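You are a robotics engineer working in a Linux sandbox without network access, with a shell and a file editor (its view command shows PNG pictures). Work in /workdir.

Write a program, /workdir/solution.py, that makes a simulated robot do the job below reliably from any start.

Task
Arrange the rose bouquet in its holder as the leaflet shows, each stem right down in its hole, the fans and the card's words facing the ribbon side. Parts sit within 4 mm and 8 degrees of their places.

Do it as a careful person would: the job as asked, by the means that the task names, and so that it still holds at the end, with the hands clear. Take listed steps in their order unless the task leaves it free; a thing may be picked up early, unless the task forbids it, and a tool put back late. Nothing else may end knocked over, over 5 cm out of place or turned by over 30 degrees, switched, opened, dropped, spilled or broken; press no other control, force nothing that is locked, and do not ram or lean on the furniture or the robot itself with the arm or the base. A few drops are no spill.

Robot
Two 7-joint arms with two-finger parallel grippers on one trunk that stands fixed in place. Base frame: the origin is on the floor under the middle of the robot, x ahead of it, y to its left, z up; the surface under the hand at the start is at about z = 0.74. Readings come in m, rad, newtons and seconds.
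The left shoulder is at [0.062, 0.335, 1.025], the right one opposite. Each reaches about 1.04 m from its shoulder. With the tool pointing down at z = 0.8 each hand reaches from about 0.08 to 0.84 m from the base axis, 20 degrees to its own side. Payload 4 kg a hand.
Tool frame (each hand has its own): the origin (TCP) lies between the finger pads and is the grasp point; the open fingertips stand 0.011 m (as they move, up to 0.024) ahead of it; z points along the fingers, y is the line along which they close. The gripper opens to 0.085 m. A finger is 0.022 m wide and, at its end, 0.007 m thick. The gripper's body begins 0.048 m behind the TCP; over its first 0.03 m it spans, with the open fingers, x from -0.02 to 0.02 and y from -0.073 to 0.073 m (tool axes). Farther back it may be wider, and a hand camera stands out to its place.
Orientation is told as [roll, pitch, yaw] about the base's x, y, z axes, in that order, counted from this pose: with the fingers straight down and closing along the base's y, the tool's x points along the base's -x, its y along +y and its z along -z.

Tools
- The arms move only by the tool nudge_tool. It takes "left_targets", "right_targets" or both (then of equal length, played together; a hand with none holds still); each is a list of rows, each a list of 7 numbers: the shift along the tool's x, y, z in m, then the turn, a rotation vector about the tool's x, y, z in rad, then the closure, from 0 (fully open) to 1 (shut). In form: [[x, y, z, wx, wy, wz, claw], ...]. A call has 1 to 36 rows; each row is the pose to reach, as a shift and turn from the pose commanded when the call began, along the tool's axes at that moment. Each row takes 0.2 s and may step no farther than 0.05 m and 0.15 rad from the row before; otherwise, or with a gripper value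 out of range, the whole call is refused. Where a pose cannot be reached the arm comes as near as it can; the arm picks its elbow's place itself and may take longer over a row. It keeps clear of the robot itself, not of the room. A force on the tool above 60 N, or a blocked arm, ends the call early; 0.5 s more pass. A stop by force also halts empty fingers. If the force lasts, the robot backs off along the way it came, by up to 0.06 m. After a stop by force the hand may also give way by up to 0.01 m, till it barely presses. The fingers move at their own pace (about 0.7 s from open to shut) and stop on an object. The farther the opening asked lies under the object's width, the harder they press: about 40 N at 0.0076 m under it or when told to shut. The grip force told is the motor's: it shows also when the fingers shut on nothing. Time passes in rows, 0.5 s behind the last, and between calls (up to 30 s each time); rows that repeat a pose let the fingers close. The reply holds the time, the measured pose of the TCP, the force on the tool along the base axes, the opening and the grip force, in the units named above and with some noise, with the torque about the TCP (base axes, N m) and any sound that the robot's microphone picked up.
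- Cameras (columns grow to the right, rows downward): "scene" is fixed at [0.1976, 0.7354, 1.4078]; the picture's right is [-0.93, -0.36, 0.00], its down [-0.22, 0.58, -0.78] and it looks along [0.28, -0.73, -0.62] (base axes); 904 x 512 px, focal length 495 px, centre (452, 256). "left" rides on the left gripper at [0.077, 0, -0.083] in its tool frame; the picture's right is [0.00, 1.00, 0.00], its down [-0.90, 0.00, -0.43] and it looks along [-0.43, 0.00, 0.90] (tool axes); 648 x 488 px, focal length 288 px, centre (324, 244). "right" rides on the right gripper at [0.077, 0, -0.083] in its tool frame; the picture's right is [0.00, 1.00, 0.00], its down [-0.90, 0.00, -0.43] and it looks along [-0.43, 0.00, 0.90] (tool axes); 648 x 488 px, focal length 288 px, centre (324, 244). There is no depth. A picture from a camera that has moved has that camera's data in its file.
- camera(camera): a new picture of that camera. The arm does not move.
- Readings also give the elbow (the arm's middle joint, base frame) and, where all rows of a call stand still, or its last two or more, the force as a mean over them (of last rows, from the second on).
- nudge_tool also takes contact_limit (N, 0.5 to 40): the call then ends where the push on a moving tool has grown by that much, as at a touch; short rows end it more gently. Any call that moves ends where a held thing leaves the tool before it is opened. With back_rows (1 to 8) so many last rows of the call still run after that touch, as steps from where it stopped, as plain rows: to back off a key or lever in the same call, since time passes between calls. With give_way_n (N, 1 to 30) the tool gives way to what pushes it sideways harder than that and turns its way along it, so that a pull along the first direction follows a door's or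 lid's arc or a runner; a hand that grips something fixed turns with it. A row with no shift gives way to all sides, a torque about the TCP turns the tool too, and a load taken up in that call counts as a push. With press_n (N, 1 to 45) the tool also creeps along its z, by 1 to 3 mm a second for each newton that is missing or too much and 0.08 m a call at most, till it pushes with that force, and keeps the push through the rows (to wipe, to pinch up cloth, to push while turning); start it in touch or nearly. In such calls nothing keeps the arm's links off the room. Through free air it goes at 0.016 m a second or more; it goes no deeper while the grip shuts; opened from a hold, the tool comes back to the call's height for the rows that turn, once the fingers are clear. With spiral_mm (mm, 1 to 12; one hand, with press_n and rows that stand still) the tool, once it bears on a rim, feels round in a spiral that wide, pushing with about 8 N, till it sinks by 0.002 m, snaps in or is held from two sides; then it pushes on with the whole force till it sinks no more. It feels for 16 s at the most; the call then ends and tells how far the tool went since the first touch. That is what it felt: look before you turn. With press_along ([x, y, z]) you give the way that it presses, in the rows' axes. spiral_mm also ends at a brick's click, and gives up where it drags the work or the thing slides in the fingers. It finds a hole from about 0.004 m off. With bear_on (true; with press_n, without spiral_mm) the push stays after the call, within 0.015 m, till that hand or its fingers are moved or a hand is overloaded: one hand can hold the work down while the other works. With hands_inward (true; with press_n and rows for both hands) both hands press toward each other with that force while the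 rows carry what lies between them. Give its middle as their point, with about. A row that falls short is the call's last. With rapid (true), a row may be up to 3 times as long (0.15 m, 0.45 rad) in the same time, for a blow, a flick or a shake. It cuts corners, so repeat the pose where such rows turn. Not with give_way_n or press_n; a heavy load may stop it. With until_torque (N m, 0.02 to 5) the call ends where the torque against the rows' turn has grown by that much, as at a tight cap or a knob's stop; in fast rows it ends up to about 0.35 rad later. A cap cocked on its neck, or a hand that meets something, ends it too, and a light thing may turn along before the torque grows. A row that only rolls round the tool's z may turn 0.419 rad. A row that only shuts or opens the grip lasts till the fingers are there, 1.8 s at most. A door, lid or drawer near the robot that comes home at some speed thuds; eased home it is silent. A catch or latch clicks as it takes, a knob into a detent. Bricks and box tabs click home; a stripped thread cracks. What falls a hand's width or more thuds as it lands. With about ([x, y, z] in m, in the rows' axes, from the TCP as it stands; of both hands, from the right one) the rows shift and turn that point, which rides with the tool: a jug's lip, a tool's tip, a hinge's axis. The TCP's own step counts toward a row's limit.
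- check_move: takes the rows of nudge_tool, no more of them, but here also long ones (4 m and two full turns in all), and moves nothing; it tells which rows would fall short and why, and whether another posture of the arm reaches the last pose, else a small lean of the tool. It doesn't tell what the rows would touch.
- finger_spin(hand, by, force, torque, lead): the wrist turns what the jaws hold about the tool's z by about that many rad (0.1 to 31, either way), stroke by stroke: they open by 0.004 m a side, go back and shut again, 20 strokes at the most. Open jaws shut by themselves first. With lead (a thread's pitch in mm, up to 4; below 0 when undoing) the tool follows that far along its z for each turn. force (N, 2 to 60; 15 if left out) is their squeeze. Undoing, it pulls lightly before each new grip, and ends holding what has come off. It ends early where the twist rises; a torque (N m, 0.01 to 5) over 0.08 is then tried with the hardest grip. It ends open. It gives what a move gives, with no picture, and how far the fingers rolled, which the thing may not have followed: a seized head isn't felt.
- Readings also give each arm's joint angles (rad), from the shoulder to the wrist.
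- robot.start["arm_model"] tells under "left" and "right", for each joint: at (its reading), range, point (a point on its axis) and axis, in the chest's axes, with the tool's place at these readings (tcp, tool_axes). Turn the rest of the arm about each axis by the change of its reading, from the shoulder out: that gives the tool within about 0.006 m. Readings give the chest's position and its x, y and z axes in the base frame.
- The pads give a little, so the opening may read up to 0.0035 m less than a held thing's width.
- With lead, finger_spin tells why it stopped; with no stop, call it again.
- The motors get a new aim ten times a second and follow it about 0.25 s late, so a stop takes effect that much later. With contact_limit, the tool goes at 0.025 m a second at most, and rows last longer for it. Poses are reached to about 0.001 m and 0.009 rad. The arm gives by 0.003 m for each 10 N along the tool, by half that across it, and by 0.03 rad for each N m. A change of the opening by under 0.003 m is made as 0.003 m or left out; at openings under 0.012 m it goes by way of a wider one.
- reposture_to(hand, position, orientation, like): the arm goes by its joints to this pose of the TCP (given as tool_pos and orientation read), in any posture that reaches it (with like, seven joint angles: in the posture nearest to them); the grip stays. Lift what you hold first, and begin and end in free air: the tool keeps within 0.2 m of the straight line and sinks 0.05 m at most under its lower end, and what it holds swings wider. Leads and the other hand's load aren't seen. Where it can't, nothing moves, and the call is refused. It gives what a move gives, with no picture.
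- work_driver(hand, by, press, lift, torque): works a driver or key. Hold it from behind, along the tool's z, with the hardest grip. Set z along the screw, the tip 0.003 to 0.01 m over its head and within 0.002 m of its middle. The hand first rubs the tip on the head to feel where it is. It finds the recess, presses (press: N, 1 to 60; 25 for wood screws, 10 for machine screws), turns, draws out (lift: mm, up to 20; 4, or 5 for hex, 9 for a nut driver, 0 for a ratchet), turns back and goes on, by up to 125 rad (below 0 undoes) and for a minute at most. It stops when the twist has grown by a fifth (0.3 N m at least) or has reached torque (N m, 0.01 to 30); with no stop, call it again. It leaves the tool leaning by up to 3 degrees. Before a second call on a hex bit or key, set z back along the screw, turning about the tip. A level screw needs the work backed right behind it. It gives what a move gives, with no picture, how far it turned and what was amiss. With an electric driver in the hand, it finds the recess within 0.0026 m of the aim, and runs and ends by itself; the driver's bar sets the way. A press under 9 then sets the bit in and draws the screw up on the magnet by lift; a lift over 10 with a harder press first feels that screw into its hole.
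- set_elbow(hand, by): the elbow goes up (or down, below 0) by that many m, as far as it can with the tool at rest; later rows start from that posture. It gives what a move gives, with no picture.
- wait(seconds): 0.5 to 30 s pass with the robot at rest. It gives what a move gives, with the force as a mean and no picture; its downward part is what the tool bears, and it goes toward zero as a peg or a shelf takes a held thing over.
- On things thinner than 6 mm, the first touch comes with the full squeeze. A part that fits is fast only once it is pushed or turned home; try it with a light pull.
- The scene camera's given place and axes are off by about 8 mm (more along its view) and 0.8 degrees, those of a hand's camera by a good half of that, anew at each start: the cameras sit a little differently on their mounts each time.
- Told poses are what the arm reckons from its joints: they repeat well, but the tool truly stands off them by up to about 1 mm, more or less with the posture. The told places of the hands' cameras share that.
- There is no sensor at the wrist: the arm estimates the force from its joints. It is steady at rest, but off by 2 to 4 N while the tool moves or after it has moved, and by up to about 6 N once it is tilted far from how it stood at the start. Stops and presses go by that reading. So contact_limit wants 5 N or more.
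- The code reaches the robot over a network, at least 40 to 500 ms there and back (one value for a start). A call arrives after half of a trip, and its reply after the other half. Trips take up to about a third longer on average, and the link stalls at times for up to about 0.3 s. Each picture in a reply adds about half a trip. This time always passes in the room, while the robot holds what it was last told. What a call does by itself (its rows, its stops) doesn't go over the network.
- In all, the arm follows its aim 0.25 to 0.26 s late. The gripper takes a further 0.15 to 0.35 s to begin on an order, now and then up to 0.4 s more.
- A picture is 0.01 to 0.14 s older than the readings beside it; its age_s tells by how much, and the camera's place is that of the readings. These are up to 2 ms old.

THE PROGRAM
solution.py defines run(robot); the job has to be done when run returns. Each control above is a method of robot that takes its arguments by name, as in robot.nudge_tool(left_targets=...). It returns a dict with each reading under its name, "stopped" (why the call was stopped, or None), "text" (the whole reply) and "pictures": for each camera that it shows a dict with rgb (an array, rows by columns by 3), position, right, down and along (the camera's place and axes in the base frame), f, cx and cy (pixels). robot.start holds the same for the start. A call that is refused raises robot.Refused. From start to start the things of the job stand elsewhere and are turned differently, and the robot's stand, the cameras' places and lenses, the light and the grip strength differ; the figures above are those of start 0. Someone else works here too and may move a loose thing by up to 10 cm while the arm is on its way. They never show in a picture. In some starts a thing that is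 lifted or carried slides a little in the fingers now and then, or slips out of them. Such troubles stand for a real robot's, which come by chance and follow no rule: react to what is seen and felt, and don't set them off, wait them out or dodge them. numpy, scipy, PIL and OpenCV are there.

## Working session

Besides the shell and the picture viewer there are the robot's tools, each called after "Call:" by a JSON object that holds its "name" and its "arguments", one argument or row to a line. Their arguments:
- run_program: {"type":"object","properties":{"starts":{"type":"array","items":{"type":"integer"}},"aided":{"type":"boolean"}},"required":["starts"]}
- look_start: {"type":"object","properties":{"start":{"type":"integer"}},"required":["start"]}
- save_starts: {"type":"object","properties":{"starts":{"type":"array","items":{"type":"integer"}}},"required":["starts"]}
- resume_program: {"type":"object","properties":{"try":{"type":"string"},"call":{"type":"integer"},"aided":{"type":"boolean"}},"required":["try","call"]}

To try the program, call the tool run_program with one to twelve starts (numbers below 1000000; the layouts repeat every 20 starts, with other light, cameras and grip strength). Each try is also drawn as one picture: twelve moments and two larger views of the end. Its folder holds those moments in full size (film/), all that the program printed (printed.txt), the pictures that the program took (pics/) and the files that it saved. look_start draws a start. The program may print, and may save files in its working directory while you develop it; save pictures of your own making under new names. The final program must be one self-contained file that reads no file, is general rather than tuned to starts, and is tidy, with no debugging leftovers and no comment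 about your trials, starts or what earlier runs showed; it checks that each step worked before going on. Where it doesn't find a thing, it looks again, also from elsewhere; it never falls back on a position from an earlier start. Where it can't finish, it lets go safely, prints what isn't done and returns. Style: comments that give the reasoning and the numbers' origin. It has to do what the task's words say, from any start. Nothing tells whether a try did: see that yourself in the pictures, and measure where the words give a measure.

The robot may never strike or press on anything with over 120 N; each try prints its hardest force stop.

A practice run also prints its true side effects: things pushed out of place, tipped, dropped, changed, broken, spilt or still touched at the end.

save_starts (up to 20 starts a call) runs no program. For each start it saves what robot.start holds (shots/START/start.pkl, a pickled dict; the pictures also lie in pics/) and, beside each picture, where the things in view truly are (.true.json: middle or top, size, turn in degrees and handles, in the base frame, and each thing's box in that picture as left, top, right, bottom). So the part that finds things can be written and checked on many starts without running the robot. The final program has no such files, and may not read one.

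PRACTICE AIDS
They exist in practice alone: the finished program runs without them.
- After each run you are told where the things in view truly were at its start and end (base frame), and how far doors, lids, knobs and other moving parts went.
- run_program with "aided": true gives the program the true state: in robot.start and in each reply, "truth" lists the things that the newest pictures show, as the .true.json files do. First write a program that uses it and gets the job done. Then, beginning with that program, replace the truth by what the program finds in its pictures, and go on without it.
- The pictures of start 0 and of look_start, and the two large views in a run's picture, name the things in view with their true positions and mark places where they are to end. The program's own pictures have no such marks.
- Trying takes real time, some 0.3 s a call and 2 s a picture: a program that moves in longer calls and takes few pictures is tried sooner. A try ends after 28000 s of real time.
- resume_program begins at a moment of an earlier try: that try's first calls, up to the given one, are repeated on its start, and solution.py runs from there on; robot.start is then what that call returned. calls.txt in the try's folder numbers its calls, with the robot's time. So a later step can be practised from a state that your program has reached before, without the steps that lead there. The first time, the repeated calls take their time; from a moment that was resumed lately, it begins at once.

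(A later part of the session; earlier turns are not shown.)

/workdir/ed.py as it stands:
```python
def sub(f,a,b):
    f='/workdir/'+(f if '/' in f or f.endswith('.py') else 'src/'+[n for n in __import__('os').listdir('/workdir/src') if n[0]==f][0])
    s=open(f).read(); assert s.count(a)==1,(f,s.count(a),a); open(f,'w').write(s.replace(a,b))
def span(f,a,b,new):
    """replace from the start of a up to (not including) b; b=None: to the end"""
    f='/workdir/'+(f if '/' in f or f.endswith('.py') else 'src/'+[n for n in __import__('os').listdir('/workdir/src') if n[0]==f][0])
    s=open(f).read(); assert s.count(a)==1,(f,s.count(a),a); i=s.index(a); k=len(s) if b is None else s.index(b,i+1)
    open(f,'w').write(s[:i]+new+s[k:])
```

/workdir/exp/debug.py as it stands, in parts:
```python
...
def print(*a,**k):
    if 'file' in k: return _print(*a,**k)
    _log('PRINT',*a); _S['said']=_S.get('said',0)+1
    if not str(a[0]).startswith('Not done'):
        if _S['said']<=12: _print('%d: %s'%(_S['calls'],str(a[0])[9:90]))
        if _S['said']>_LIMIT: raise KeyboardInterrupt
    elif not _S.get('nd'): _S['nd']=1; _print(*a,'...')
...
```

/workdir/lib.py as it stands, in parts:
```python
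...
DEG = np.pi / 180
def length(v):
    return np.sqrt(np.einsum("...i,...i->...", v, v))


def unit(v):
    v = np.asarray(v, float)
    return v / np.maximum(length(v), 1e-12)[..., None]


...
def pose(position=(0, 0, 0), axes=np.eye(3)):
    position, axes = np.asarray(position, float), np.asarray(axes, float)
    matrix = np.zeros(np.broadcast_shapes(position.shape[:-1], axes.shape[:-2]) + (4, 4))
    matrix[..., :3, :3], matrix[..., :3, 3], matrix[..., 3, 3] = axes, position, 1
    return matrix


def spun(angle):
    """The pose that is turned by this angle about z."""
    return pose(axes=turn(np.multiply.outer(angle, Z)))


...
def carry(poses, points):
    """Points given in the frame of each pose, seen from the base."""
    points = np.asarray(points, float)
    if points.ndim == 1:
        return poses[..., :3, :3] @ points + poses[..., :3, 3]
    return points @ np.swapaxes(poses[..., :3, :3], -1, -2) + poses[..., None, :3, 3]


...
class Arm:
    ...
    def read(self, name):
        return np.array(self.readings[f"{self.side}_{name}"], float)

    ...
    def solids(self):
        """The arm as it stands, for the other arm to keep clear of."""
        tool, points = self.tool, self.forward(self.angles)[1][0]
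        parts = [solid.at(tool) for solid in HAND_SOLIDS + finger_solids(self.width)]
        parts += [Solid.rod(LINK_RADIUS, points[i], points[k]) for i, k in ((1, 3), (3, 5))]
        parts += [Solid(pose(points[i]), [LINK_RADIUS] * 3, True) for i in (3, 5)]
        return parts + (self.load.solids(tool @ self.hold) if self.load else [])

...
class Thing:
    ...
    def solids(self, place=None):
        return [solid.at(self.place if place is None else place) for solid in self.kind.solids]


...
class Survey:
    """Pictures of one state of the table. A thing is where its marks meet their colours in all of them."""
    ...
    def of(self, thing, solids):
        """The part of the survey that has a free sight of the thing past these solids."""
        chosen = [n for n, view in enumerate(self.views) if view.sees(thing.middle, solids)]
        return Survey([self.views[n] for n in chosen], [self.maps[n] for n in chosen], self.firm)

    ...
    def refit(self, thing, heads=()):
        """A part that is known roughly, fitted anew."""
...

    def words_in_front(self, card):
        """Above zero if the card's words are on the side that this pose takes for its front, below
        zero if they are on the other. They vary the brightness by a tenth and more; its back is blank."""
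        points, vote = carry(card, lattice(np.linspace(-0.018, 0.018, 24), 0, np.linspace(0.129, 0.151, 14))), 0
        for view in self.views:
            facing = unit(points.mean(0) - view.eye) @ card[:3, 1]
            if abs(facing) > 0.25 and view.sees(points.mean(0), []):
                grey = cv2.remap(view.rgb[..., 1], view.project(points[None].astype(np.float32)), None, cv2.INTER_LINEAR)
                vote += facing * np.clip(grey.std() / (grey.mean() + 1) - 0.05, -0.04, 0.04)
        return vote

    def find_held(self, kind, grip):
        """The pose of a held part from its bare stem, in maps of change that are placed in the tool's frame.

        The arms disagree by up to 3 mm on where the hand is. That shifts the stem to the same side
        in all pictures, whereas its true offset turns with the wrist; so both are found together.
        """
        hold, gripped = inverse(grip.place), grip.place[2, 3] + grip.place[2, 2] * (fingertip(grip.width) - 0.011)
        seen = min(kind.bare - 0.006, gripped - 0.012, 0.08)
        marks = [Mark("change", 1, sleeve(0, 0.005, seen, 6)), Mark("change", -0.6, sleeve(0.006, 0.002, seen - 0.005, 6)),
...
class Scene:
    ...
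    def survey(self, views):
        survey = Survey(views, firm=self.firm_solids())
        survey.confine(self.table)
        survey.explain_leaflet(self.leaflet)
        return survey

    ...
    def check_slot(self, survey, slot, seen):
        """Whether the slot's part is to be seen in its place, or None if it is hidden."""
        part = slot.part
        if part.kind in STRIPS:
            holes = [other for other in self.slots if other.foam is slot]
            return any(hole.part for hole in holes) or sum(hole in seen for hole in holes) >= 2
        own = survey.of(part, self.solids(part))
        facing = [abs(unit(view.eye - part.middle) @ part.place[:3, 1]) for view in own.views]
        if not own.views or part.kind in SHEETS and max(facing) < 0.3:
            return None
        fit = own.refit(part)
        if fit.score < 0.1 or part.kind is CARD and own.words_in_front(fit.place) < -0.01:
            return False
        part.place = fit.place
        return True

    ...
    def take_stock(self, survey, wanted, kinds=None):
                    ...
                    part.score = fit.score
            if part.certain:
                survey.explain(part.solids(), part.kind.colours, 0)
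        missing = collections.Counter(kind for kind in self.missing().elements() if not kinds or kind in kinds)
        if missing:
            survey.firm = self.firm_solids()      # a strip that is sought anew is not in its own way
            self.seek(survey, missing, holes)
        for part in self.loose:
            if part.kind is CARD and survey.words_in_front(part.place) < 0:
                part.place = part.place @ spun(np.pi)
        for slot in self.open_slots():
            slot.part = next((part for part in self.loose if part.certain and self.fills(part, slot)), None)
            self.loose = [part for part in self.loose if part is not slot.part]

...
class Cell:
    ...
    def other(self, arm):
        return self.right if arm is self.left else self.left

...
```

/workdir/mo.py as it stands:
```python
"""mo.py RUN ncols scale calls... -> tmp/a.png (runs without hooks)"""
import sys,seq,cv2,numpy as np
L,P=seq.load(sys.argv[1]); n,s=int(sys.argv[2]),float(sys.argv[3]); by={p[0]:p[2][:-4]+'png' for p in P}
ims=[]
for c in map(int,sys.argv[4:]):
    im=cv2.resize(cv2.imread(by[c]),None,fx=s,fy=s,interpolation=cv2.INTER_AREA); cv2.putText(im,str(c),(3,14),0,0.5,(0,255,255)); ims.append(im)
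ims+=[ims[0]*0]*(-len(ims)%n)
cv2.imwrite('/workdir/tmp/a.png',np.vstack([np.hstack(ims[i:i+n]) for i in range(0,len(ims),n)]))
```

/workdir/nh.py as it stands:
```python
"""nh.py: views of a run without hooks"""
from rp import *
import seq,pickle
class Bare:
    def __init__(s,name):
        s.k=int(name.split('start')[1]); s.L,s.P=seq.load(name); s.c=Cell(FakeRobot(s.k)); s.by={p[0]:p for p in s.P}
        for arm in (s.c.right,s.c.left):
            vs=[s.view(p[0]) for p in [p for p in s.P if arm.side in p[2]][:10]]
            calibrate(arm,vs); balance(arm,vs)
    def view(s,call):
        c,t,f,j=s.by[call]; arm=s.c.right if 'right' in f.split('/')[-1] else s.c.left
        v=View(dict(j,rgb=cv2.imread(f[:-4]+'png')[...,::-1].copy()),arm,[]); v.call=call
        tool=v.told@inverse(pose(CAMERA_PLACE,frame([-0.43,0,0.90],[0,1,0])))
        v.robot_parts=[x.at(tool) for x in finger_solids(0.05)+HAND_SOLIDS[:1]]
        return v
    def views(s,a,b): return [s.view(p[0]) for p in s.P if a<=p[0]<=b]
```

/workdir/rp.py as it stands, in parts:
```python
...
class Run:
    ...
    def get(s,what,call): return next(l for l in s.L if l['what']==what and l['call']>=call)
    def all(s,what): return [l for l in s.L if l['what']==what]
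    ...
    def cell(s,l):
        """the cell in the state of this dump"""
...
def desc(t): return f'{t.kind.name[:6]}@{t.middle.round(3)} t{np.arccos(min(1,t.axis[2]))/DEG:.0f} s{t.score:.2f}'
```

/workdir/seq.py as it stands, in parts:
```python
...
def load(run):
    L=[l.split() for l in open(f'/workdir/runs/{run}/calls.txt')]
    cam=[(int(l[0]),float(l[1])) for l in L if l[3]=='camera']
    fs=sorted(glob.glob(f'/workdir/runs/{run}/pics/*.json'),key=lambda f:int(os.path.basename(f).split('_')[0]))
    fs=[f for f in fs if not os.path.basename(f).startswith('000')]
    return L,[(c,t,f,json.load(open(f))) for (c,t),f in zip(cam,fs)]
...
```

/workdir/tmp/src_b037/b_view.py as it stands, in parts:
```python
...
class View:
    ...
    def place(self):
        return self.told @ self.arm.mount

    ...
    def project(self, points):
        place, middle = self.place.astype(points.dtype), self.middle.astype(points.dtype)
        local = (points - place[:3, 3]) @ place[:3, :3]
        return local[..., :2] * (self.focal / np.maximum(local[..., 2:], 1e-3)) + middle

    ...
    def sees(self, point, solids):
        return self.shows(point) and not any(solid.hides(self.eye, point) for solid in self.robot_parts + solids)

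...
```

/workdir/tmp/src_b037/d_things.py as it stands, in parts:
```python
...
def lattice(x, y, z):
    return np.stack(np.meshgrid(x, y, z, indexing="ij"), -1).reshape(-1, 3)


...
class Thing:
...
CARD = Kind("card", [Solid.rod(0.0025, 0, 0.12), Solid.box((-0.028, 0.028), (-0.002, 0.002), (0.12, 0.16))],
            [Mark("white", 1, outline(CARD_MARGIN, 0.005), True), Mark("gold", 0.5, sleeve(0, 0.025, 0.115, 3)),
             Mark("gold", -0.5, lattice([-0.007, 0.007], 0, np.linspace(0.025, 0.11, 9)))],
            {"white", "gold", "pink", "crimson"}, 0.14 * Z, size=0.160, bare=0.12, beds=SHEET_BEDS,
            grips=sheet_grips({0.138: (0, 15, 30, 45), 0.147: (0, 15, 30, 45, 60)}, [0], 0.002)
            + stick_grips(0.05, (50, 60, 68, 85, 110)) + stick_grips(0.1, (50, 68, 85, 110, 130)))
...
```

View /workdir/tmp/a.png

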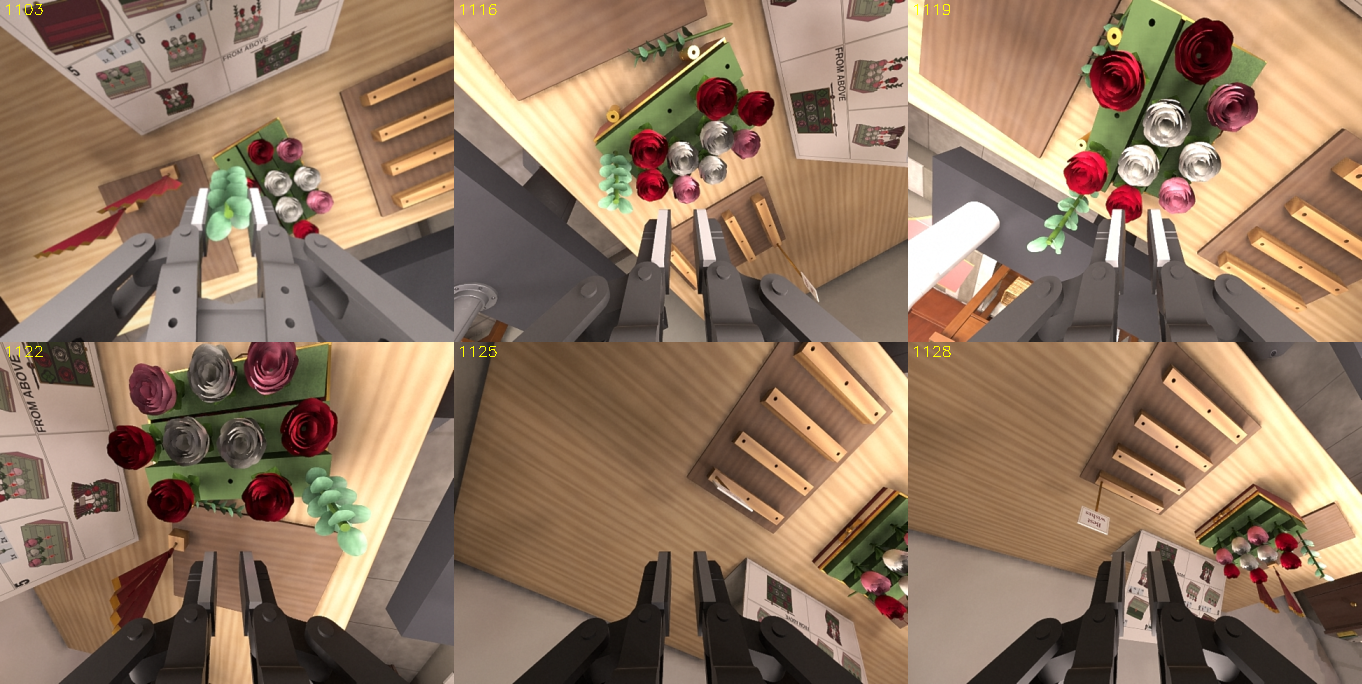

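```bash
cd /workdir; ls runs/037_start205 runs/037_start205/film | head -30; sed -n '1098,1116p' runs/037_start205/calls.txt; cat src/i_hands.py
```

```text
runs/037_start205:
calls.txt
film
film.png
pics
printed.txt
solution.py

runs/037_start205/film:
00_0s.png
01_47s.png
02_160s.png
03_251s.png
04_402s.png
05_772s.png
06_956s.png
07_1313s.png
08_1620s.png
09_2020s.png
10_2779s.png
11_3002s.png
1098 2056.5 s camera
1099 2058.2 s check_move
1100 2062.7 s nudge_tool
1101 2063.4 s check_move
1102 2068.3 s nudge_tool
1103 2068.6 s camera
1104 2074.5 s nudge_tool
1105 2075.6 s nudge_tool
1106 2076.8 s nudge_tool
1107 2082.9 s nudge_tool
1108 2086.3 s nudge_tool
1109 2087.4 s nudge_tool
1110 2089.1 s nudge_tool
1111 2092.3 s nudge_tool
1112 2093.3 s check_move
1113 2096.1 s nudge_tool
1114 2096.5 s check_move
1115 2101.2 s nudge_tool
1116 2101.5 s camera


# ----------------------------------------------------------------------------------------------
# Handling one part
# ----------------------------------------------------------------------------------------------

HOME = 0.005           # a part that is stopped this near the bottom has reached it
TOO_DEEP = 0.003       # a hard bottom is felt within this of where it should be
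GIVE = 0.012           # the arm and the pads give by so much before a touch is felt
CREEP = 0.0012         # per row: a stop comes 0.25 s late, and each further mm pushes with 3 N more


class Hands:
    def __init__(self, cell, planner):
        self.cell, self.scene, self.planner = cell, cell.scene, planner

    def check_load(self, arm):
        if not arm.holds_something():
            raise Surprise(f"the {arm.load.kind.name} is no longer in the {arm.side} hand")

    def feel(self, arm, goal, last=0.012):
        """Goes straight to a pose, slowly over the last stretch, and stops at a touch. Returns how far short it ends."""
        way = arm.tool[:3, 3] - goal[:3, 3]
        stopped = length(way) > last + 0.002 and arm.glide(shifted(goal, last * unit(way)), 0.004, contact_limit=TOUCH)
        stopped = stopped or arm.glide(goal, 1.5 * CREEP, contact_limit=TOUCH)
        return length(arm.tool[:3, 3] - goal[:3, 3]) if stopped else 0.0

    def approach(self, plan):
        """Brings the fingers to where their way in begins, and makes sure that the part is still there."""
        arm, part, visit = plan.arm, plan.part, plan.pick
        arm.set_opening(visit.opening)
        self.cell.begin(arm, visit)
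        arm.glide(shifted(visit.tool, visit.way_in))
        present = self.scene.still_there(part, self.cell.snap(arm))
        part.score = 0         # whatever happens from here on may shift it
        if not present:
            raise Setback(f"the {part.kind.name} is no longer where it was seen")

    def pick(self, plan):
        arm, part, grip, visit = plan.arm, plan.part, plan.grip, plan.pick
        self.approach(plan)
        self.planner.failures.append(visit.tool)       # until the part is up
        # A stick that lies on the ground is caught only by fingers that touch the ground.
        gap = clearance(carry(visit.tool, FINGER_ENDS)[None], self.scene.solids(part))[0]
        deeper = max(gap + 0.002, 0) if part.kind in SHEETS and not part.standing and gap < 0.005 else 0
        short, fault = self.feel(arm, shifted(visit.tool, -deeper * Z)), "the fingers met something on their way to"
        if short < GROPE + 0.001:
            arm.glide(shifted(arm.tool, unit(visit.way_in) * 0.001 * (short > 0)))
            arm.set_opening(0)
            # Foam gives by half, and so do the leaves of a sprig.
            held = arm.holds_something() and 0.35 * grip.width < arm.width < grip.width + 0.004
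            fault = None if held else f"the fingers shut to {arm.width * 1000:.0f} mm on"
        if fault:
            arm.set_opening(visit.opening)
            arm.glide(shifted(arm.tool, visit.way_in), 0.01)
            raise Setback(f"{fault} the {part.kind.name}")
        self.scene.loose.remove(part)
        arm.load, arm.grip, arm.hold = part, grip, inverse(grip.place)
        arm.glide(shifted(arm.tool, visit.way_out), 0.005)
        self.check_load(arm)
        self.planner.failures.pop()

    def drag(self, plan):
        """The pads hold on the part better than it does on the table. Where it ends is left to the next look."""
        arm, visit = plan.arm, plan.pick
        self.approach(plan)
        self.planner.failures = [visit.tool]
        self.feel(arm, shifted(visit.tool, -0.02 * Z), 0.025)
        arm.glide(shifted(arm.tool, visit.way_out), 0.006, press_n=TOUCH, press_along=(-arm.tool[2, :3]).tolist())
        arm.glide(shifted(arm.tool, visit.way_in), 0.01)
        plan.part.place, plan.part.laid = shifted(plan.part.place, visit.way_out), plan.part.laid + 1
        self.planner.drag_goals.append(plan.part.middle)

    def gauge_strip(self, arm):
        view = self.cell.snap(arm)
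        view.told = inverse(arm.tool) @ view.told
        found = find_held_strip(view, arm.load.kind, inverse(arm.grip.place))
        if not found.certain:
            raise Setback(f"the holes of the {arm.load.kind.name} are not to be seen in the hand")
        arm.hold = found.place

    def gauge_stem(self, arm, raised):
        """Measures how the stem sits in the fingers.

        The other hand's camera stands still while the wrist spins in quarter turns, so its own error
        cancels. The hand steps aside each time: the stem is what differs between the pictures.
        """
        kind, watcher = arm.load.kind, self.cell.other(arm)
        tools, posture, lookout = self.planner.station(arm, watcher, raised)
        self.cell.travel(arm, posture)
        self.cell.travel(watcher, lookout, make_way=False)
        views = []
        for tool in tools:
            arm.glide(tool)
            self.check_load(arm)
            view = self.cell.snap(watcher)
            view.told = inverse(arm.tool) @ view.told
            views.append(view)
        contrast = 0.27 if kind is FAN else 0.45      # a fan's stick is of pale wood
        found = Survey(views, change_evidence(views, contrast)).find_held(kind, arm.grip)
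        if not found.certain:
            raise Setback(f"the stem of the {kind.name} is not to be seen in the hand")
        arm.hold = found.place

    def let_go(self, arm, visit):
        part, arm.load = arm.load, None
        arm.set_opening(visit.opening)
        arm.glide(shifted(arm.tool, visit.way_out), 0.006)
        return part

    def sink(self, arm, slot, down, early):
        """Lowers the load from just over its slot until the bottom is felt, or to so far short of it.
        Returns False if it has met the rim instead."""
        def held_up(goal, above, stride, limit):
            return arm.glide(shifted(down, goal * Z), stride, contact_limit=limit) and (arm.tool - down)[2, 3] > above

        # Foam is soft: a stem that has missed its hole may sink 23 mm into it before a touch is felt.
        inside = max(early, slot.depth - (0.024 if slot.foam else ENTERED)) if slot.depth else HOME
        if held_up(inside, inside, CREEP, TOUCH):
            return False
        if not early and held_up(-GIVE, HOME, 1.5 * CREEP, TOUCH + 1):      # it rubs in its hole
            held_up(-GIVE, HOME, CREEP, 2 * TOUCH)
        return True

    def seat(self, arm, slot, visit, wary):
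        """Sets the load into its slot. Where it meets the rim, it is lifted and tried a little aside:
        sliding it over the foam would turn it in the fingers.

        A wary hand gives up as soon as the load seems to have slid since it was measured: when a stem
        misses its hole in the foam, or when a fan goes too deep, as it would beside its socket.
        """
        base = self.scene.base(slot)
        self.cell.begin(arm, visit)
        self.check_load(arm)
        if self.scene.moved(Survey([self.cell.snap(arm)]), base) is not None:
            raise Setback(f"the {base.kind.name} is no longer where it was seen")
        planned = visit.tool @ arm.hold
        place = pose(self.scene.goal(slot)[:3, 3], planned[:3, :3])
        early = round((planned - place)[2, 3], 3)
        over = ((slot.depth or STRIP_DEPTHS[slot.kind]) + 0.007) * Z
        for number, aside in enumerate([0 * Z] + (ring(0.003, 6) if slot.depth else ring(0.002, 4))):
            if not slot.depth:
                self.gauge_strip(arm)
            down = place @ pose(aside) @ inverse(arm.hold)
            if not number and self.feel(arm, shifted(down, over), 0) > 0.005:
                break
            arm.glide(shifted(down, over))
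            entered = self.sink(arm, slot, down, early)
            self.check_load(arm)
            slid = wary and (slot.foam and not entered or slot.kind is FAN and (arm.tool - down)[2, 3] < -TOO_DEEP)
            if entered and not slid:
                arm.glide(shifted(arm.tool, 0.001 * Z))
                return replace(self.let_go(arm, visit), place=place, standing=True, score=1.0)
            arm.glide(shifted(arm.tool, (over - (arm.tool - down)[:3, 3]) * Z), 0.004)
            if slid:
                break
        arm.glide(shifted(visit.tool, visit.way_in), 0.005)
        raise Setback(f"the {slot.name} did not go down")

    def lay_down(self, arm, near):
        visit, lying = self.planner.bed(arm, near)
        if not visit:
            raise Setback(f"no place to lay the {arm.load.kind.name} down")
        self.cell.begin(arm, visit)
        self.check_load(arm)
        self.feel(arm, shifted(visit.tool, -0.002 * Z), 0.02)
        return replace(lying, laid=self.let_go(arm, visit).laid)
```

```bash
cd /workdir; grep -n "CARD *=" -B6 -A8 src/d_things.py | head -50; grep -n "def sees" -A12 src/b_view.py; cat > tmp/cw.py <<'EOF'
import sys; sys.path.insert(0,'/workdir')
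from nh import *
import pickle
ENDS={200:([0.445,-0.032],178,[0.576,-0.36],-90),201:([0.569,-0.091],-110,[0.633,-0.477],-87),202:([0.42,-0.048],116,[0.576,-0.408],-90),203:([0.551,-0.044],-174,[0.676,-0.359],-90),204:([0.4,-0.12],-163,[0.526,-0.46],-90),205:([0.49,0.145],7,[0.571,-0.309],-89)}
D=[]
def grab(r,name,V,place,tag):
    V=[v for v in V if v.sees(carry(place,0.14*Z),[])]
    sv=Survey(V); t=sv.refit(Thing(CARD,place,standing=True)); place=t.place; print(name,tag,desc(t),len(V),'vote %.3f'%sv.words_in_front(place))
    pts=carry(place, lattice(np.linspace(-0.036, 0.036, 49), 0, np.linspace(0.1145, 0.1655, 35))).reshape(49,35,3); mid=carry(place,0.14*Z)
    for v in V:
        facing=unit(mid-v.eye)@place[:3,1]
        if abs(facing)>0.2:
            D.append(dict(run=name,tag=tag,call=v.call,facing=facing,dist=length(mid-v.eye),cast=v.arm.cast,patch=cv2.remap(v.rgb,v.project(pts.astype(np.float32)),None,cv2.INTER_LINEAR)))
for k,(c,yaw,c0,yaw0) in ENDS.items():
    name=f'037_start{k}'; r=Bare(name); last=r.P[-1][0]
    a={202:1130}.get(k,last-215)
    grab(r,name,r.views(a,last),pose(np.r_[c,0.794])@spun(yaw*DEG),'end')
    grab(r,name,r.views(0,90),pose(np.r_[c0,0.748])@spun(yaw0*DEG),'rack')
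for k in (174,175,176,188,148,155):
    r=Run(f'036_start{k}'); l=r.all('choose')[-1]; c=r.cell(l); s=next(s for s in c.scene.slots if s.kind is CARD)
    first=next((l for l in r.all('choose') if l['state']['slots'][c.scene.slots.index(s)][1]),None)
    if first: grab(r,r.name,[r.view(x) for cc,x in r.snaps.items() if cc>first['call']],s.part.place,'end')
pickle.dump(D,open('tmp/cards.pkl','wb')); print(len(D))
EOF
time python3 tmp/cw.py; python3 - <<'EOF'
import pickle,cv2,numpy as np
D=sorted(pickle.load(open('/workdir/tmp/cards.pkl','rb')),key=lambda d:d['facing'])
ims=[]
for d in D:
    im=cv2.resize(np.ascontiguousarray(d['patch'].transpose(1,0,2)[::-1,:,::-1]),None,fx=2,fy=2,interpolation=cv2.INTER_LINEAR)
    im=cv2.copyMakeBorder(im,12,1,1,1,cv2.BORDER_CONSTANT); cv2.putText(im,'%.2f %s %d'%(d['facing'],d['run'][-3:],d['call']),(1,9),0,0.33,(0,255,255)); ims.append(im)
n=15; ims+=[ims[0]*0]*(-len(ims)%n)
cv2.imwrite('/workdir/tmp/a.png',np.vstack([np.hstack(ims[i:i+n]) for i in range(0,len(ims),n)]))
EOF
```

```text
192-SHEET_BEDS = [Bed(shifted(place, 0.005 * Z), place, abs(abs(aside) - 60) / 60) for aside in both_ways(0, 30, 60, 90) for face in (-90, 90)
193-              for place in [spun(aside * DEG) @ pose([-0.085, 0, 0.003], turn(90 * DEG * Y)) @ spun(face * DEG)]]
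194-SHEET_BEDS += [Bed(spun(aside), spun(aside), 8) for aside in np.arange(4) * np.pi / 2]
195-
196-# The card is blank between its words and the line that frames them.
197-CARD_MARGIN = [[x, 0, z] for x, z in ((-0.0225, 0.1255), (0.0225, 0.1255), (0.0225, 0.1545), (-0.0225, 0.1545))]
198:CARD = Kind("card", [Solid.rod(0.0025, 0, 0.12), Solid.box((-0.028, 0.028), (-0.002, 0.002), (0.12, 0.16))],
199-            [Mark("white", 1, outline(CARD_MARGIN, 0.005), True), Mark("gold", 0.5, sleeve(0, 0.025, 0.115, 3)),
200-             Mark("gold", -0.5, lattice([-0.007, 0.007], 0, np.linspace(0.025, 0.11, 9)))],
201-            {"white", "gold", "pink", "crimson"}, 0.14 * Z, size=0.160, bare=0.12, beds=SHEET_BEDS,
202-            grips=sheet_grips({0.138: (0, 15, 30, 45), 0.147: (0, 15, 30, 45, 60)}, [0], 0.002)
203-            + stick_grips(0.05, (50, 60, 68, 85, 110)) + stick_grips(0.1, (50, 68, 85, 110, 130)))
204-
205-
206-def fan_points(radii, angles, out=0.0):
32:    def sees(self, point, solids):
33-        return self.shows(point) and not any(solid.hides(self.eye, point) for solid in self.robot_parts + solids)
34-
35-    def rays(self, pixels):
36-        flat = (np.asarray(pixels, float) - self.middle) / self.focal
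37-        return unit(np.concatenate([flat, np.ones_like(flat[..., :1])], -1) @ self.place[:3, :3].T)
38-
39-    def on_level(self, pixels, height):
40-        rays = self.rays(pixels)
41-        return self.eye + rays * (height - self.eye[2]) / np.minimum(rays[..., 2:], -1e-3)
42-
43-
44-# Where the hand can show in its own picture, at any opening (column, row).
037_start200 end card@[ 0.445 -0.032  0.934] t0 s0.87 14 vote 0.150
037_start200 rack card@[ 0.575 -0.362  0.888] t1 s0.95 9 vote 0.090
037_start201 end card@[ 0.571 -0.09   0.934] t1 s0.71 15 vote 0.119
037_start201 rack card@[ 0.633 -0.479  0.888] t1 s0.92 9 vote 0.118
037_start202 end card@[ 0.421 -0.049  0.934] t0 s0.60 31 vote -0.025
037_start202 rack card@[ 0.575 -0.41   0.888] t1 s0.94 9 vote 0.100
037_start203 end card@[ 0.551 -0.044  0.934] t0 s0.60 13 vote 0.062
037_start203 rack card@[ 0.676 -0.359  0.888] t0 s0.89 8 vote 0.162
037_start204 end card@[ 0.4   -0.119  0.934] t0 s0.56 16 vote 0.029
037_start204 rack card@[ 0.523 -0.461  0.888] t1 s0.94 8 vote 0.098
037_start205 end card@[0.491 0.144 0.934] t1 s0.59 17 vote 0.062
037_start205 rack card@[ 0.57  -0.308  0.888] t0 s0.95 9 vote 0.094
036_start174 end card@[0.522 0.006 0.934] t1 s0.97 14 vote 0.104
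036_start175 end card@[0.577 0.079 0.934] t2 s0.95 14 vote 0.123
036_start176 end card@[ 0.565 -0.014  0.934] t1 s0.95 10 vote 0.055
036_start188 end card@[0.453 0.108 0.934] t1 s0.95 12 vote 0.034
036_start148 end card@[0.456 0.102 0.934] t2 s0.95 12 vote 0.076
036_start155 end card@[0.578 0.072 0.934] t2 s0.97 17 vote 0.135
154
real	0m47.379s
user	0m46.898s
sys	0m5.450s
```

View /workdir/tmp/a.png

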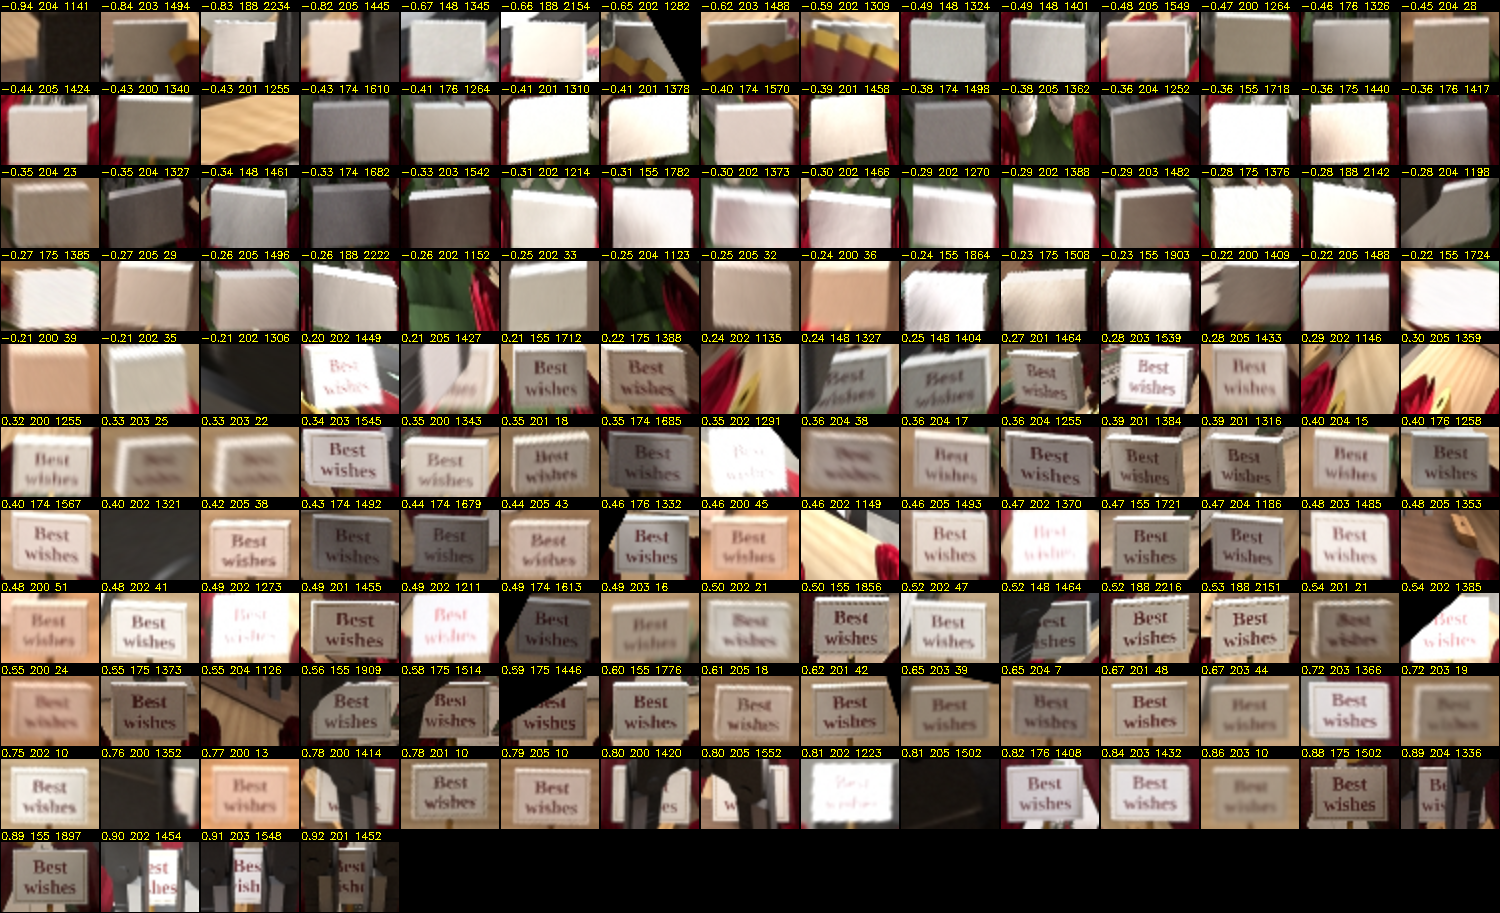

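```bash
cd /workdir; cat > tmp/cf.py <<'EOF'
import pickle,cv2,numpy as np
D=sorted(pickle.load(open('/workdir/tmp/cards.pkl','rb')),key=lambda d:d['facing'])
def feat(p):
    g=p[12:37,:,1].astype(np.float32)      # x +-18 mm, z all (1.5 mm)
    g=cv2.blur(g,(1,3))
    paper=cv2.morphologyEx(g,cv2.MORPH_CLOSE,np.ones((1,15)))
    ink=(1-g/(paper+1e-3))[:,10:25].mean(1)
    old=p[12:37,10:25,1]
    return np.median(ink), old.std()/(old.mean()+1), np.median(paper[:,10:25])
for d in D:
    d['f']=feat(d['patch'])
print(' '.join('%.2f:%s/%d=%.3f(%d)'%(d['facing'],d['run'][-3:],d['call'],d['f'][0],d['f'][2]) for d in D if d['facing']<0 and d['f'][0]>0.006))
print()
print(' '.join('%.2f:%s/%d=%.3f(%d)'%(d['facing'],d['run'][-3:],d['call'],d['f'][0],d['f'][2]) for d in D if d['facing']>0 and d['f'][0]<0.07))
print(np.percentile([d['f'][0] for d in D if d['facing']>0],[10,25,50,75,90]),np.percentile([d['f'][0] for d in D if d['facing']<0],[10,25,50,75,90]))
EOF
python3 tmp/cf.py
```

```text
-0.94:204/1141=0.048(27) -0.84:203/1494=0.007(104) -0.83:188/2234=0.008(212) -0.67:148/1345=0.008(212) -0.65:202/1282=0.029(99) -0.59:202/1309=0.016(128) -0.49:148/1324=0.011(190) -0.49:148/1401=0.011(197) -0.47:200/1264=0.007(135) -0.45:204/28=0.011(130) -0.43:200/1340=0.008(127) -0.43:201/1255=0.042(198) -0.43:174/1610=0.007(127) -0.38:174/1498=0.010(123) -0.38:205/1362=0.100(60) -0.36:204/1252=0.015(99) -0.35:204/23=0.008(126) -0.35:204/1327=0.017(74) -0.33:174/1682=0.011(93) -0.33:203/1542=0.020(74) -0.30:202/1373=0.013(199) -0.30:202/1466=0.014(215) -0.29:202/1270=0.010(220) -0.29:202/1388=0.012(227) -0.29:203/1482=0.015(103) -0.28:204/1198=0.008(119) -0.27:175/1385=0.008(239) -0.26:202/1152=0.091(65) -0.25:204/1123=0.162(25) -0.22:200/1409=0.013(113) -0.21:202/35=0.008(187) -0.21:202/1306=0.019(29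)

0.20:202/1449=0.048(255) 0.21:205/1427=0.046(209) 0.24:202/1135=0.011(162) 0.29:202/1146=0.003(178) 0.30:205/1359=0.037(220) 0.35:202/1291=0.012(255) 0.40:202/1321=0.014(51) 0.46:202/1149=0.019(243) 0.47:202/1370=0.044(254) 0.49:202/1273=0.027(255) 0.49:202/1211=0.058(250) 0.54:202/1385=0.056(254) 0.55:204/1126=0.063(98) 0.76:200/1352=0.040(42) 0.78:200/1414=0.070(42) 0.80:200/1420=0.059(44) 0.81:202/1223=0.022(254) 0.81:205/1502=0.052(20)
[0.04366083 0.08748179 0.14023066 0.17350838 0.21119903] [0.00060643 0.00158068 0.00650183 0.01147531 0.01968827]
```

```bash
cd /workdir; grep -n "def hides" -A8 src/a_base.py; grep -n "words_in_front" src/*.py; python3 - <<'EOF'
from ed import *
span('e','''    def words_in_front(self, card):''','''    def find_held(self, kind, grip):''','''    def words_in_front(self, card):
        """Above zero if the card's words are on the side that this pose takes for its front, below zero
        if they are on the other. Unlike shade, or a thing in the way, ink has lighter paper above and
        below it. It takes 5 to 20 % of the light, or 1 to 6 % in an overexposed picture; the back is blank."""
        points = carry(card, lattice(np.linspace(-0.018, 0.018, 25), 0, np.linspace(0.1145, 0.1655, 35))).reshape(25, 35, 3)
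        middle, vote = carry(card, CARD.middle), 0
        for view in self.views:
            facing = unit(middle - view.eye) @ card[:3, 1]
            if abs(facing) > 0.25 and view.sees(middle, []):
                grey = cv2.remap(view.rgb[..., 1], view.project(points.astype(np.float32)), None, cv2.INTER_LINEAR)
                grey = cv2.blur(grey.astype(np.float32) + 1, (1, 3))
                paper = cv2.morphologyEx(grey, cv2.MORPH_CLOSE, np.ones((1, 15)))[:, 10:25]
                ink = np.median((1 - grey[:, 10:25] / paper).mean(1))
                vote += facing * min(ink / (0.01 if np.median(paper) > 250 else 0.035) - 1, 1)
        return vote

''')
sub('f','own.words_in_front(fit.place) < -0.01','own.words_in_front(fit.place) < -0.3')
sub('f','part.kind is CARD and survey.words_in_front(part.place) < 0','part.kind is CARD and survey.of(part, self.solids(part)).words_in_front(part.place) < 0')
EOF
python3 tmp/cw.py
```

```text
141:    def hides(self, eye, points):
142-        """Whether the solid, taken as a box, lies on the sight line from the eye to each point."""
143-        axes = self.place[:3, :3]
144-        start, way = (eye - self.place[:3, 3]) @ axes, (points - eye) @ axes + 1e-12
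145-        half = self.half * ([0.85, 0.85, 1] if self.is_round else 1)
146-        a, b = (-half - start) / way, (half - start) / way
147-        enter, leave = np.minimum(a, b).max(-1), np.maximum(a, b).min(-1)
148-        return (enter < leave) & (enter < 1) & (leave > 0)
149-
src/e_survey.py:418:    def words_in_front(self, card):
src/f_scene.py:179:        if fit.score < 0.1 or part.kind is CARD and own.words_in_front(fit.place) < -0.01:
src/f_scene.py:216:            if part.kind is CARD and survey.words_in_front(part.place) < 0:
037_start200 end card@[ 0.445 -0.032  0.934] t0 s0.87 14 vote 2.764
037_start200 rack card@[ 0.575 -0.362  0.888] t1 s0.95 9 vote 2.258
037_start201 end card@[ 0.571 -0.09   0.934] t1 s0.71 15 vote 3.425
037_start201 rack card@[ 0.633 -0.479  0.888] t1 s0.92 9 vote 2.956
037_start202 end card@[ 0.421 -0.049  0.934] t0 s0.60 31 vote 4.556
037_start202 rack card@[ 0.575 -0.41   0.888] t1 s0.94 9 vote 2.482
037_start203 end card@[ 0.551 -0.044  0.934] t0 s0.60 13 vote 5.120
037_start203 rack card@[ 0.676 -0.359  0.888] t0 s0.89 8 vote 4.059
037_start204 end card@[ 0.4   -0.119  0.934] t0 s0.56 16 vote 2.457
037_start204 rack card@[ 0.523 -0.461  0.888] t1 s0.94 8 vote 2.354
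037_start205 end card@[0.491 0.144 0.934] t1 s0.59 17 vote 3.556
037_start205 rack card@[ 0.57  -0.308  0.888] t0 s0.95 9 vote 2.495
036_start174 end card@[0.522 0.006 0.934] t1 s0.97 14 vote 3.328
036_start175 end card@[0.577 0.079 0.934] t2 s0.95 14 vote 3.314
036_start176 end card@[ 0.565 -0.014  0.934] t1 s0.95 10 vote 2.878
036_start188 end card@[0.453 0.108 0.934] t1 s0.95 12 vote 2.852
036_start148 end card@[0.456 0.102 0.934] t2 s0.95 12 vote 2.302
036_start155 end card@[0.578 0.072 0.934] t2 s0.97 17 vote 3.649
154
```

```bash
cd /workdir; sed -n '1074,1092p' runs/037_start205/calls.txt | awk '{printf "%s:%s:%s ",$1,$2,substr($4,1,5)}'; python3 mo.py 037_start205 3 0.8 1074 1092 1094 1096 1098 1103
```

```text
1074:2010.7:camer 1075:2014.4:nudge 1076:2016.7:nudge 1077:2017.8:nudge 1078:2019.8:nudge 1079:2023.5:nudge 1080:2025.6:check 1081:2030.2:nudge 1082:2030.4:check 1083:2031.3:nudge 1084:2033.6:repos 1085:2033.8:check 1086:2036.4:nudge 1087:2036.8:check 1088:2041.9:nudge 1089:2042.1:check 1090:2044.5:nudge 1091:2045.6:nudge 1092:2045.9:camer 
```

View /workdir/tmp/a.png

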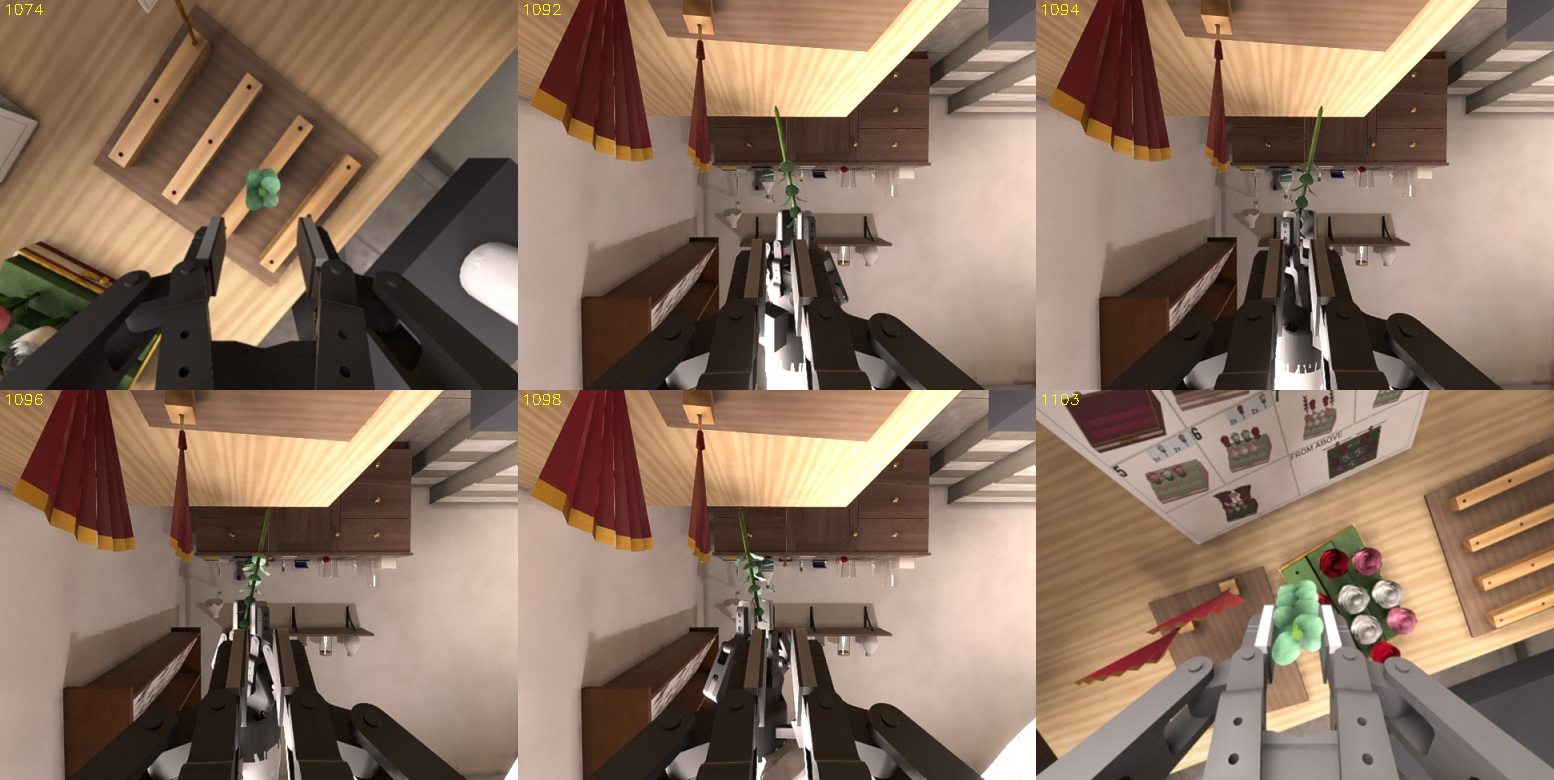

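```bash
cd /workdir; python3 - <<'EOF'
import glob,re
for f in sorted(glob.glob('runs/0[23][0-9]*/trace.txt')):
    if int(f[5:8])<27: continue
    L=open(f).read().split('\n')
    for i,l in enumerate(L):
        if '> seat eucal' in l:
            seg=[]
            for m in L[i+1:i+40]:
                if '< let_go' in m or 'SETBACK' in m: seg.append(m); break
                seg.append(m)
            mv=[m for m in seg if ' nudge ' in m and re.search(r'nudge \d',m)]
            ends=[('T' if 'TOUCH' in m else '-') for m in mv]
            off=re.search(r'off \[(.*?)\]',' '.join(seg)); w=re.findall(r' w([\d.]+) ',' '.join(mv))
            F=[re.search(r'F \[(.*?)\]',m).group(1).split()[-1] for m in mv]
            lost=any('is not to be seen in its place' in m and 'eucal' in m for m in L[i:i+120])
            print(f[5:-10],l[:4],''.join(ends),'w',w[:1],w[-1:],'Fz',F[-3:],'off',off and off.group(1).split()[-1],'SETB' if 'SETBACK' in seg[-1] else '','LOST' if lost else '')
EOF
```

```text
028_start147 1215 ------- w ['4.8'] ['36.8'] Fz ['1.9', '-0.5', '3.4'] off 9.5  
028_start147 1375 ---------- w ['26.0'] ['2.0'] Fz ['1.3', '-1.2', '1.4'] off -1.4  
028_start157  998 -------- w ['4.9'] ['4.9'] Fz ['0.', '-0.9', '-0.9'] off 5.4  
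028_start157 1066 ----- w ['4.9'] ['15.9'] Fz ['-0.9', '-0.1', '-0.9'] off 8. SETB 
028_start159 1052 -------- w ['25.3'] ['4.8'] Fz ['2.6', '-0.4', '3.'] off -1.5  
028_start159 1214 ---------- w ['25.3'] ['2.1'] Fz ['-0.1', '-1.2', '0.1'] off -2.5  
028_start160 1016 --------- w ['31.6'] ['4.8'] Fz ['-1.', '-1.7', '-2.7'] off -4.2  
028_start160 1078 --------- w ['4.8'] ['2.0'] Fz ['-1.1', '1.7', '4.9'] off 8.2  
028_start162 1029 ------- w ['4.7'] ['4.7'] Fz ['0.4', '0.4', '0.6'] off 6.4  
028_start162 1175 ---------- w ['25.3'] ['2.1'] Fz ['0.4', '0.9', '3.1'] off -1.6  
030_start158  310 --------- w ['5.0'] ['2.0'] Fz ['-0.5', '0.9', '0.4'] off 5.6  
030_start158  589 ---- w ['29.7'] ['29.0'] Fz ['-0.2', '0.2', '0.4'] off -1.3  
033_start161 1132 ------- w ['4.9'] ['4.9'] Fz ['-0.2', '-0.8', '-0.1'] off 7.5  
033_start161 1274 ---------- w ['28.1'] ['2.0'] Fz ['-1.2', '-1.', '-0.2'] off -8.9  
033_start163 1003 ------- w ['4.8'] ['25.2'] Fz ['2.8', '-0.5', '1.1'] off 4.4  
033_start163 1103 --------- w ['4.8'] ['2.0'] Fz ['0.', '0.1', '0.9'] off 4.  
033_start164  988 ------ w ['31.7'] ['15.7'] Fz ['2.5', '2.', '2.8'] off -3.2  
033_start164 1073 --------- w ['4.8'] ['1.9'] Fz ['0.8', '0.5', '0.5'] off 6.6  
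033_start165  944 -------- w ['31.3'] ['4.8'] Fz ['1.2', '1.7', '2.1'] off -0.3  
033_start165 1087 --------- w ['24.4'] ['24.4'] Fz ['2.2', '2.1', '1.9'] off None SETB 
033_start165 1142 ---------- w ['24.4'] ['2.1'] Fz ['1.4', '1.1', '3.3'] off 1.7  
033_start166  976 ------- w ['4.8'] ['4.8'] Fz ['-0.9', '0.4', '0.9'] off 4.8  
033_start166 1075 --------- w ['4.8'] ['2.1'] Fz ['-0.6', '-1.5', '3.4'] off 5.5  
033_start178 1208 -------- w ['4.8'] ['4.8'] Fz ['1.6', '1.5', '2.7'] off 1.7  
033_start178 1266 --------- w ['4.8'] ['1.9'] Fz ['0.9', '1.3', '3.3'] off 7.  
036_start148 1181 ---------- w ['31.2'] ['29.6'] Fz ['2.2', '2.', '3.7'] off -3.9  
036_start148 1242 ---------- w ['29.6'] ['2.0'] Fz ['2.8', '2.4', '3.8'] off -4.2  
036_start155 1172 ----- w ['4.7'] ['16.0'] Fz ['3.', '1.3', '2.1'] off 5.9 SETB 
036_start155 1615 ----- w ['23.0'] ['16.0'] Fz ['0.3', '1.2', '0.9'] off -2.  
036_start174 1134 ------- w ['4.7'] ['4.7'] Fz ['-0.1', '1.3', '0.'] off 6.3  
036_start174 1413 ---------- w ['29.2'] ['2.2'] Fz ['1.2', '0.', '2.3'] off -2.2  
036_start175 1124 ------- w ['4.7'] ['14.9'] Fz ['0.9', '0.3', '0.2'] off 5.9  
036_start175 1284 ---------- w ['13.6'] ['1.9'] Fz ['-0.1', '0.', '2.5'] off -3.4  
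036_start176 1033 -------- w ['31.6'] ['27.6'] Fz ['0.', '0.6', '-0.1'] off -2.5  
036_start176 1176 ---------- w ['25.6'] ['2.0'] Fz ['0.1', '-0.2', '2.3'] off -3.4  
036_start188 1949 ----- w ['31.6'] ['40.8'] Fz ['-0.7', '2.1', '0.4'] off -10. SETB 
036_start188 2056 -------- w ['30.0'] ['2.0'] Fz ['-1.9', '-0.2', '-2.'] off -3.9  
```

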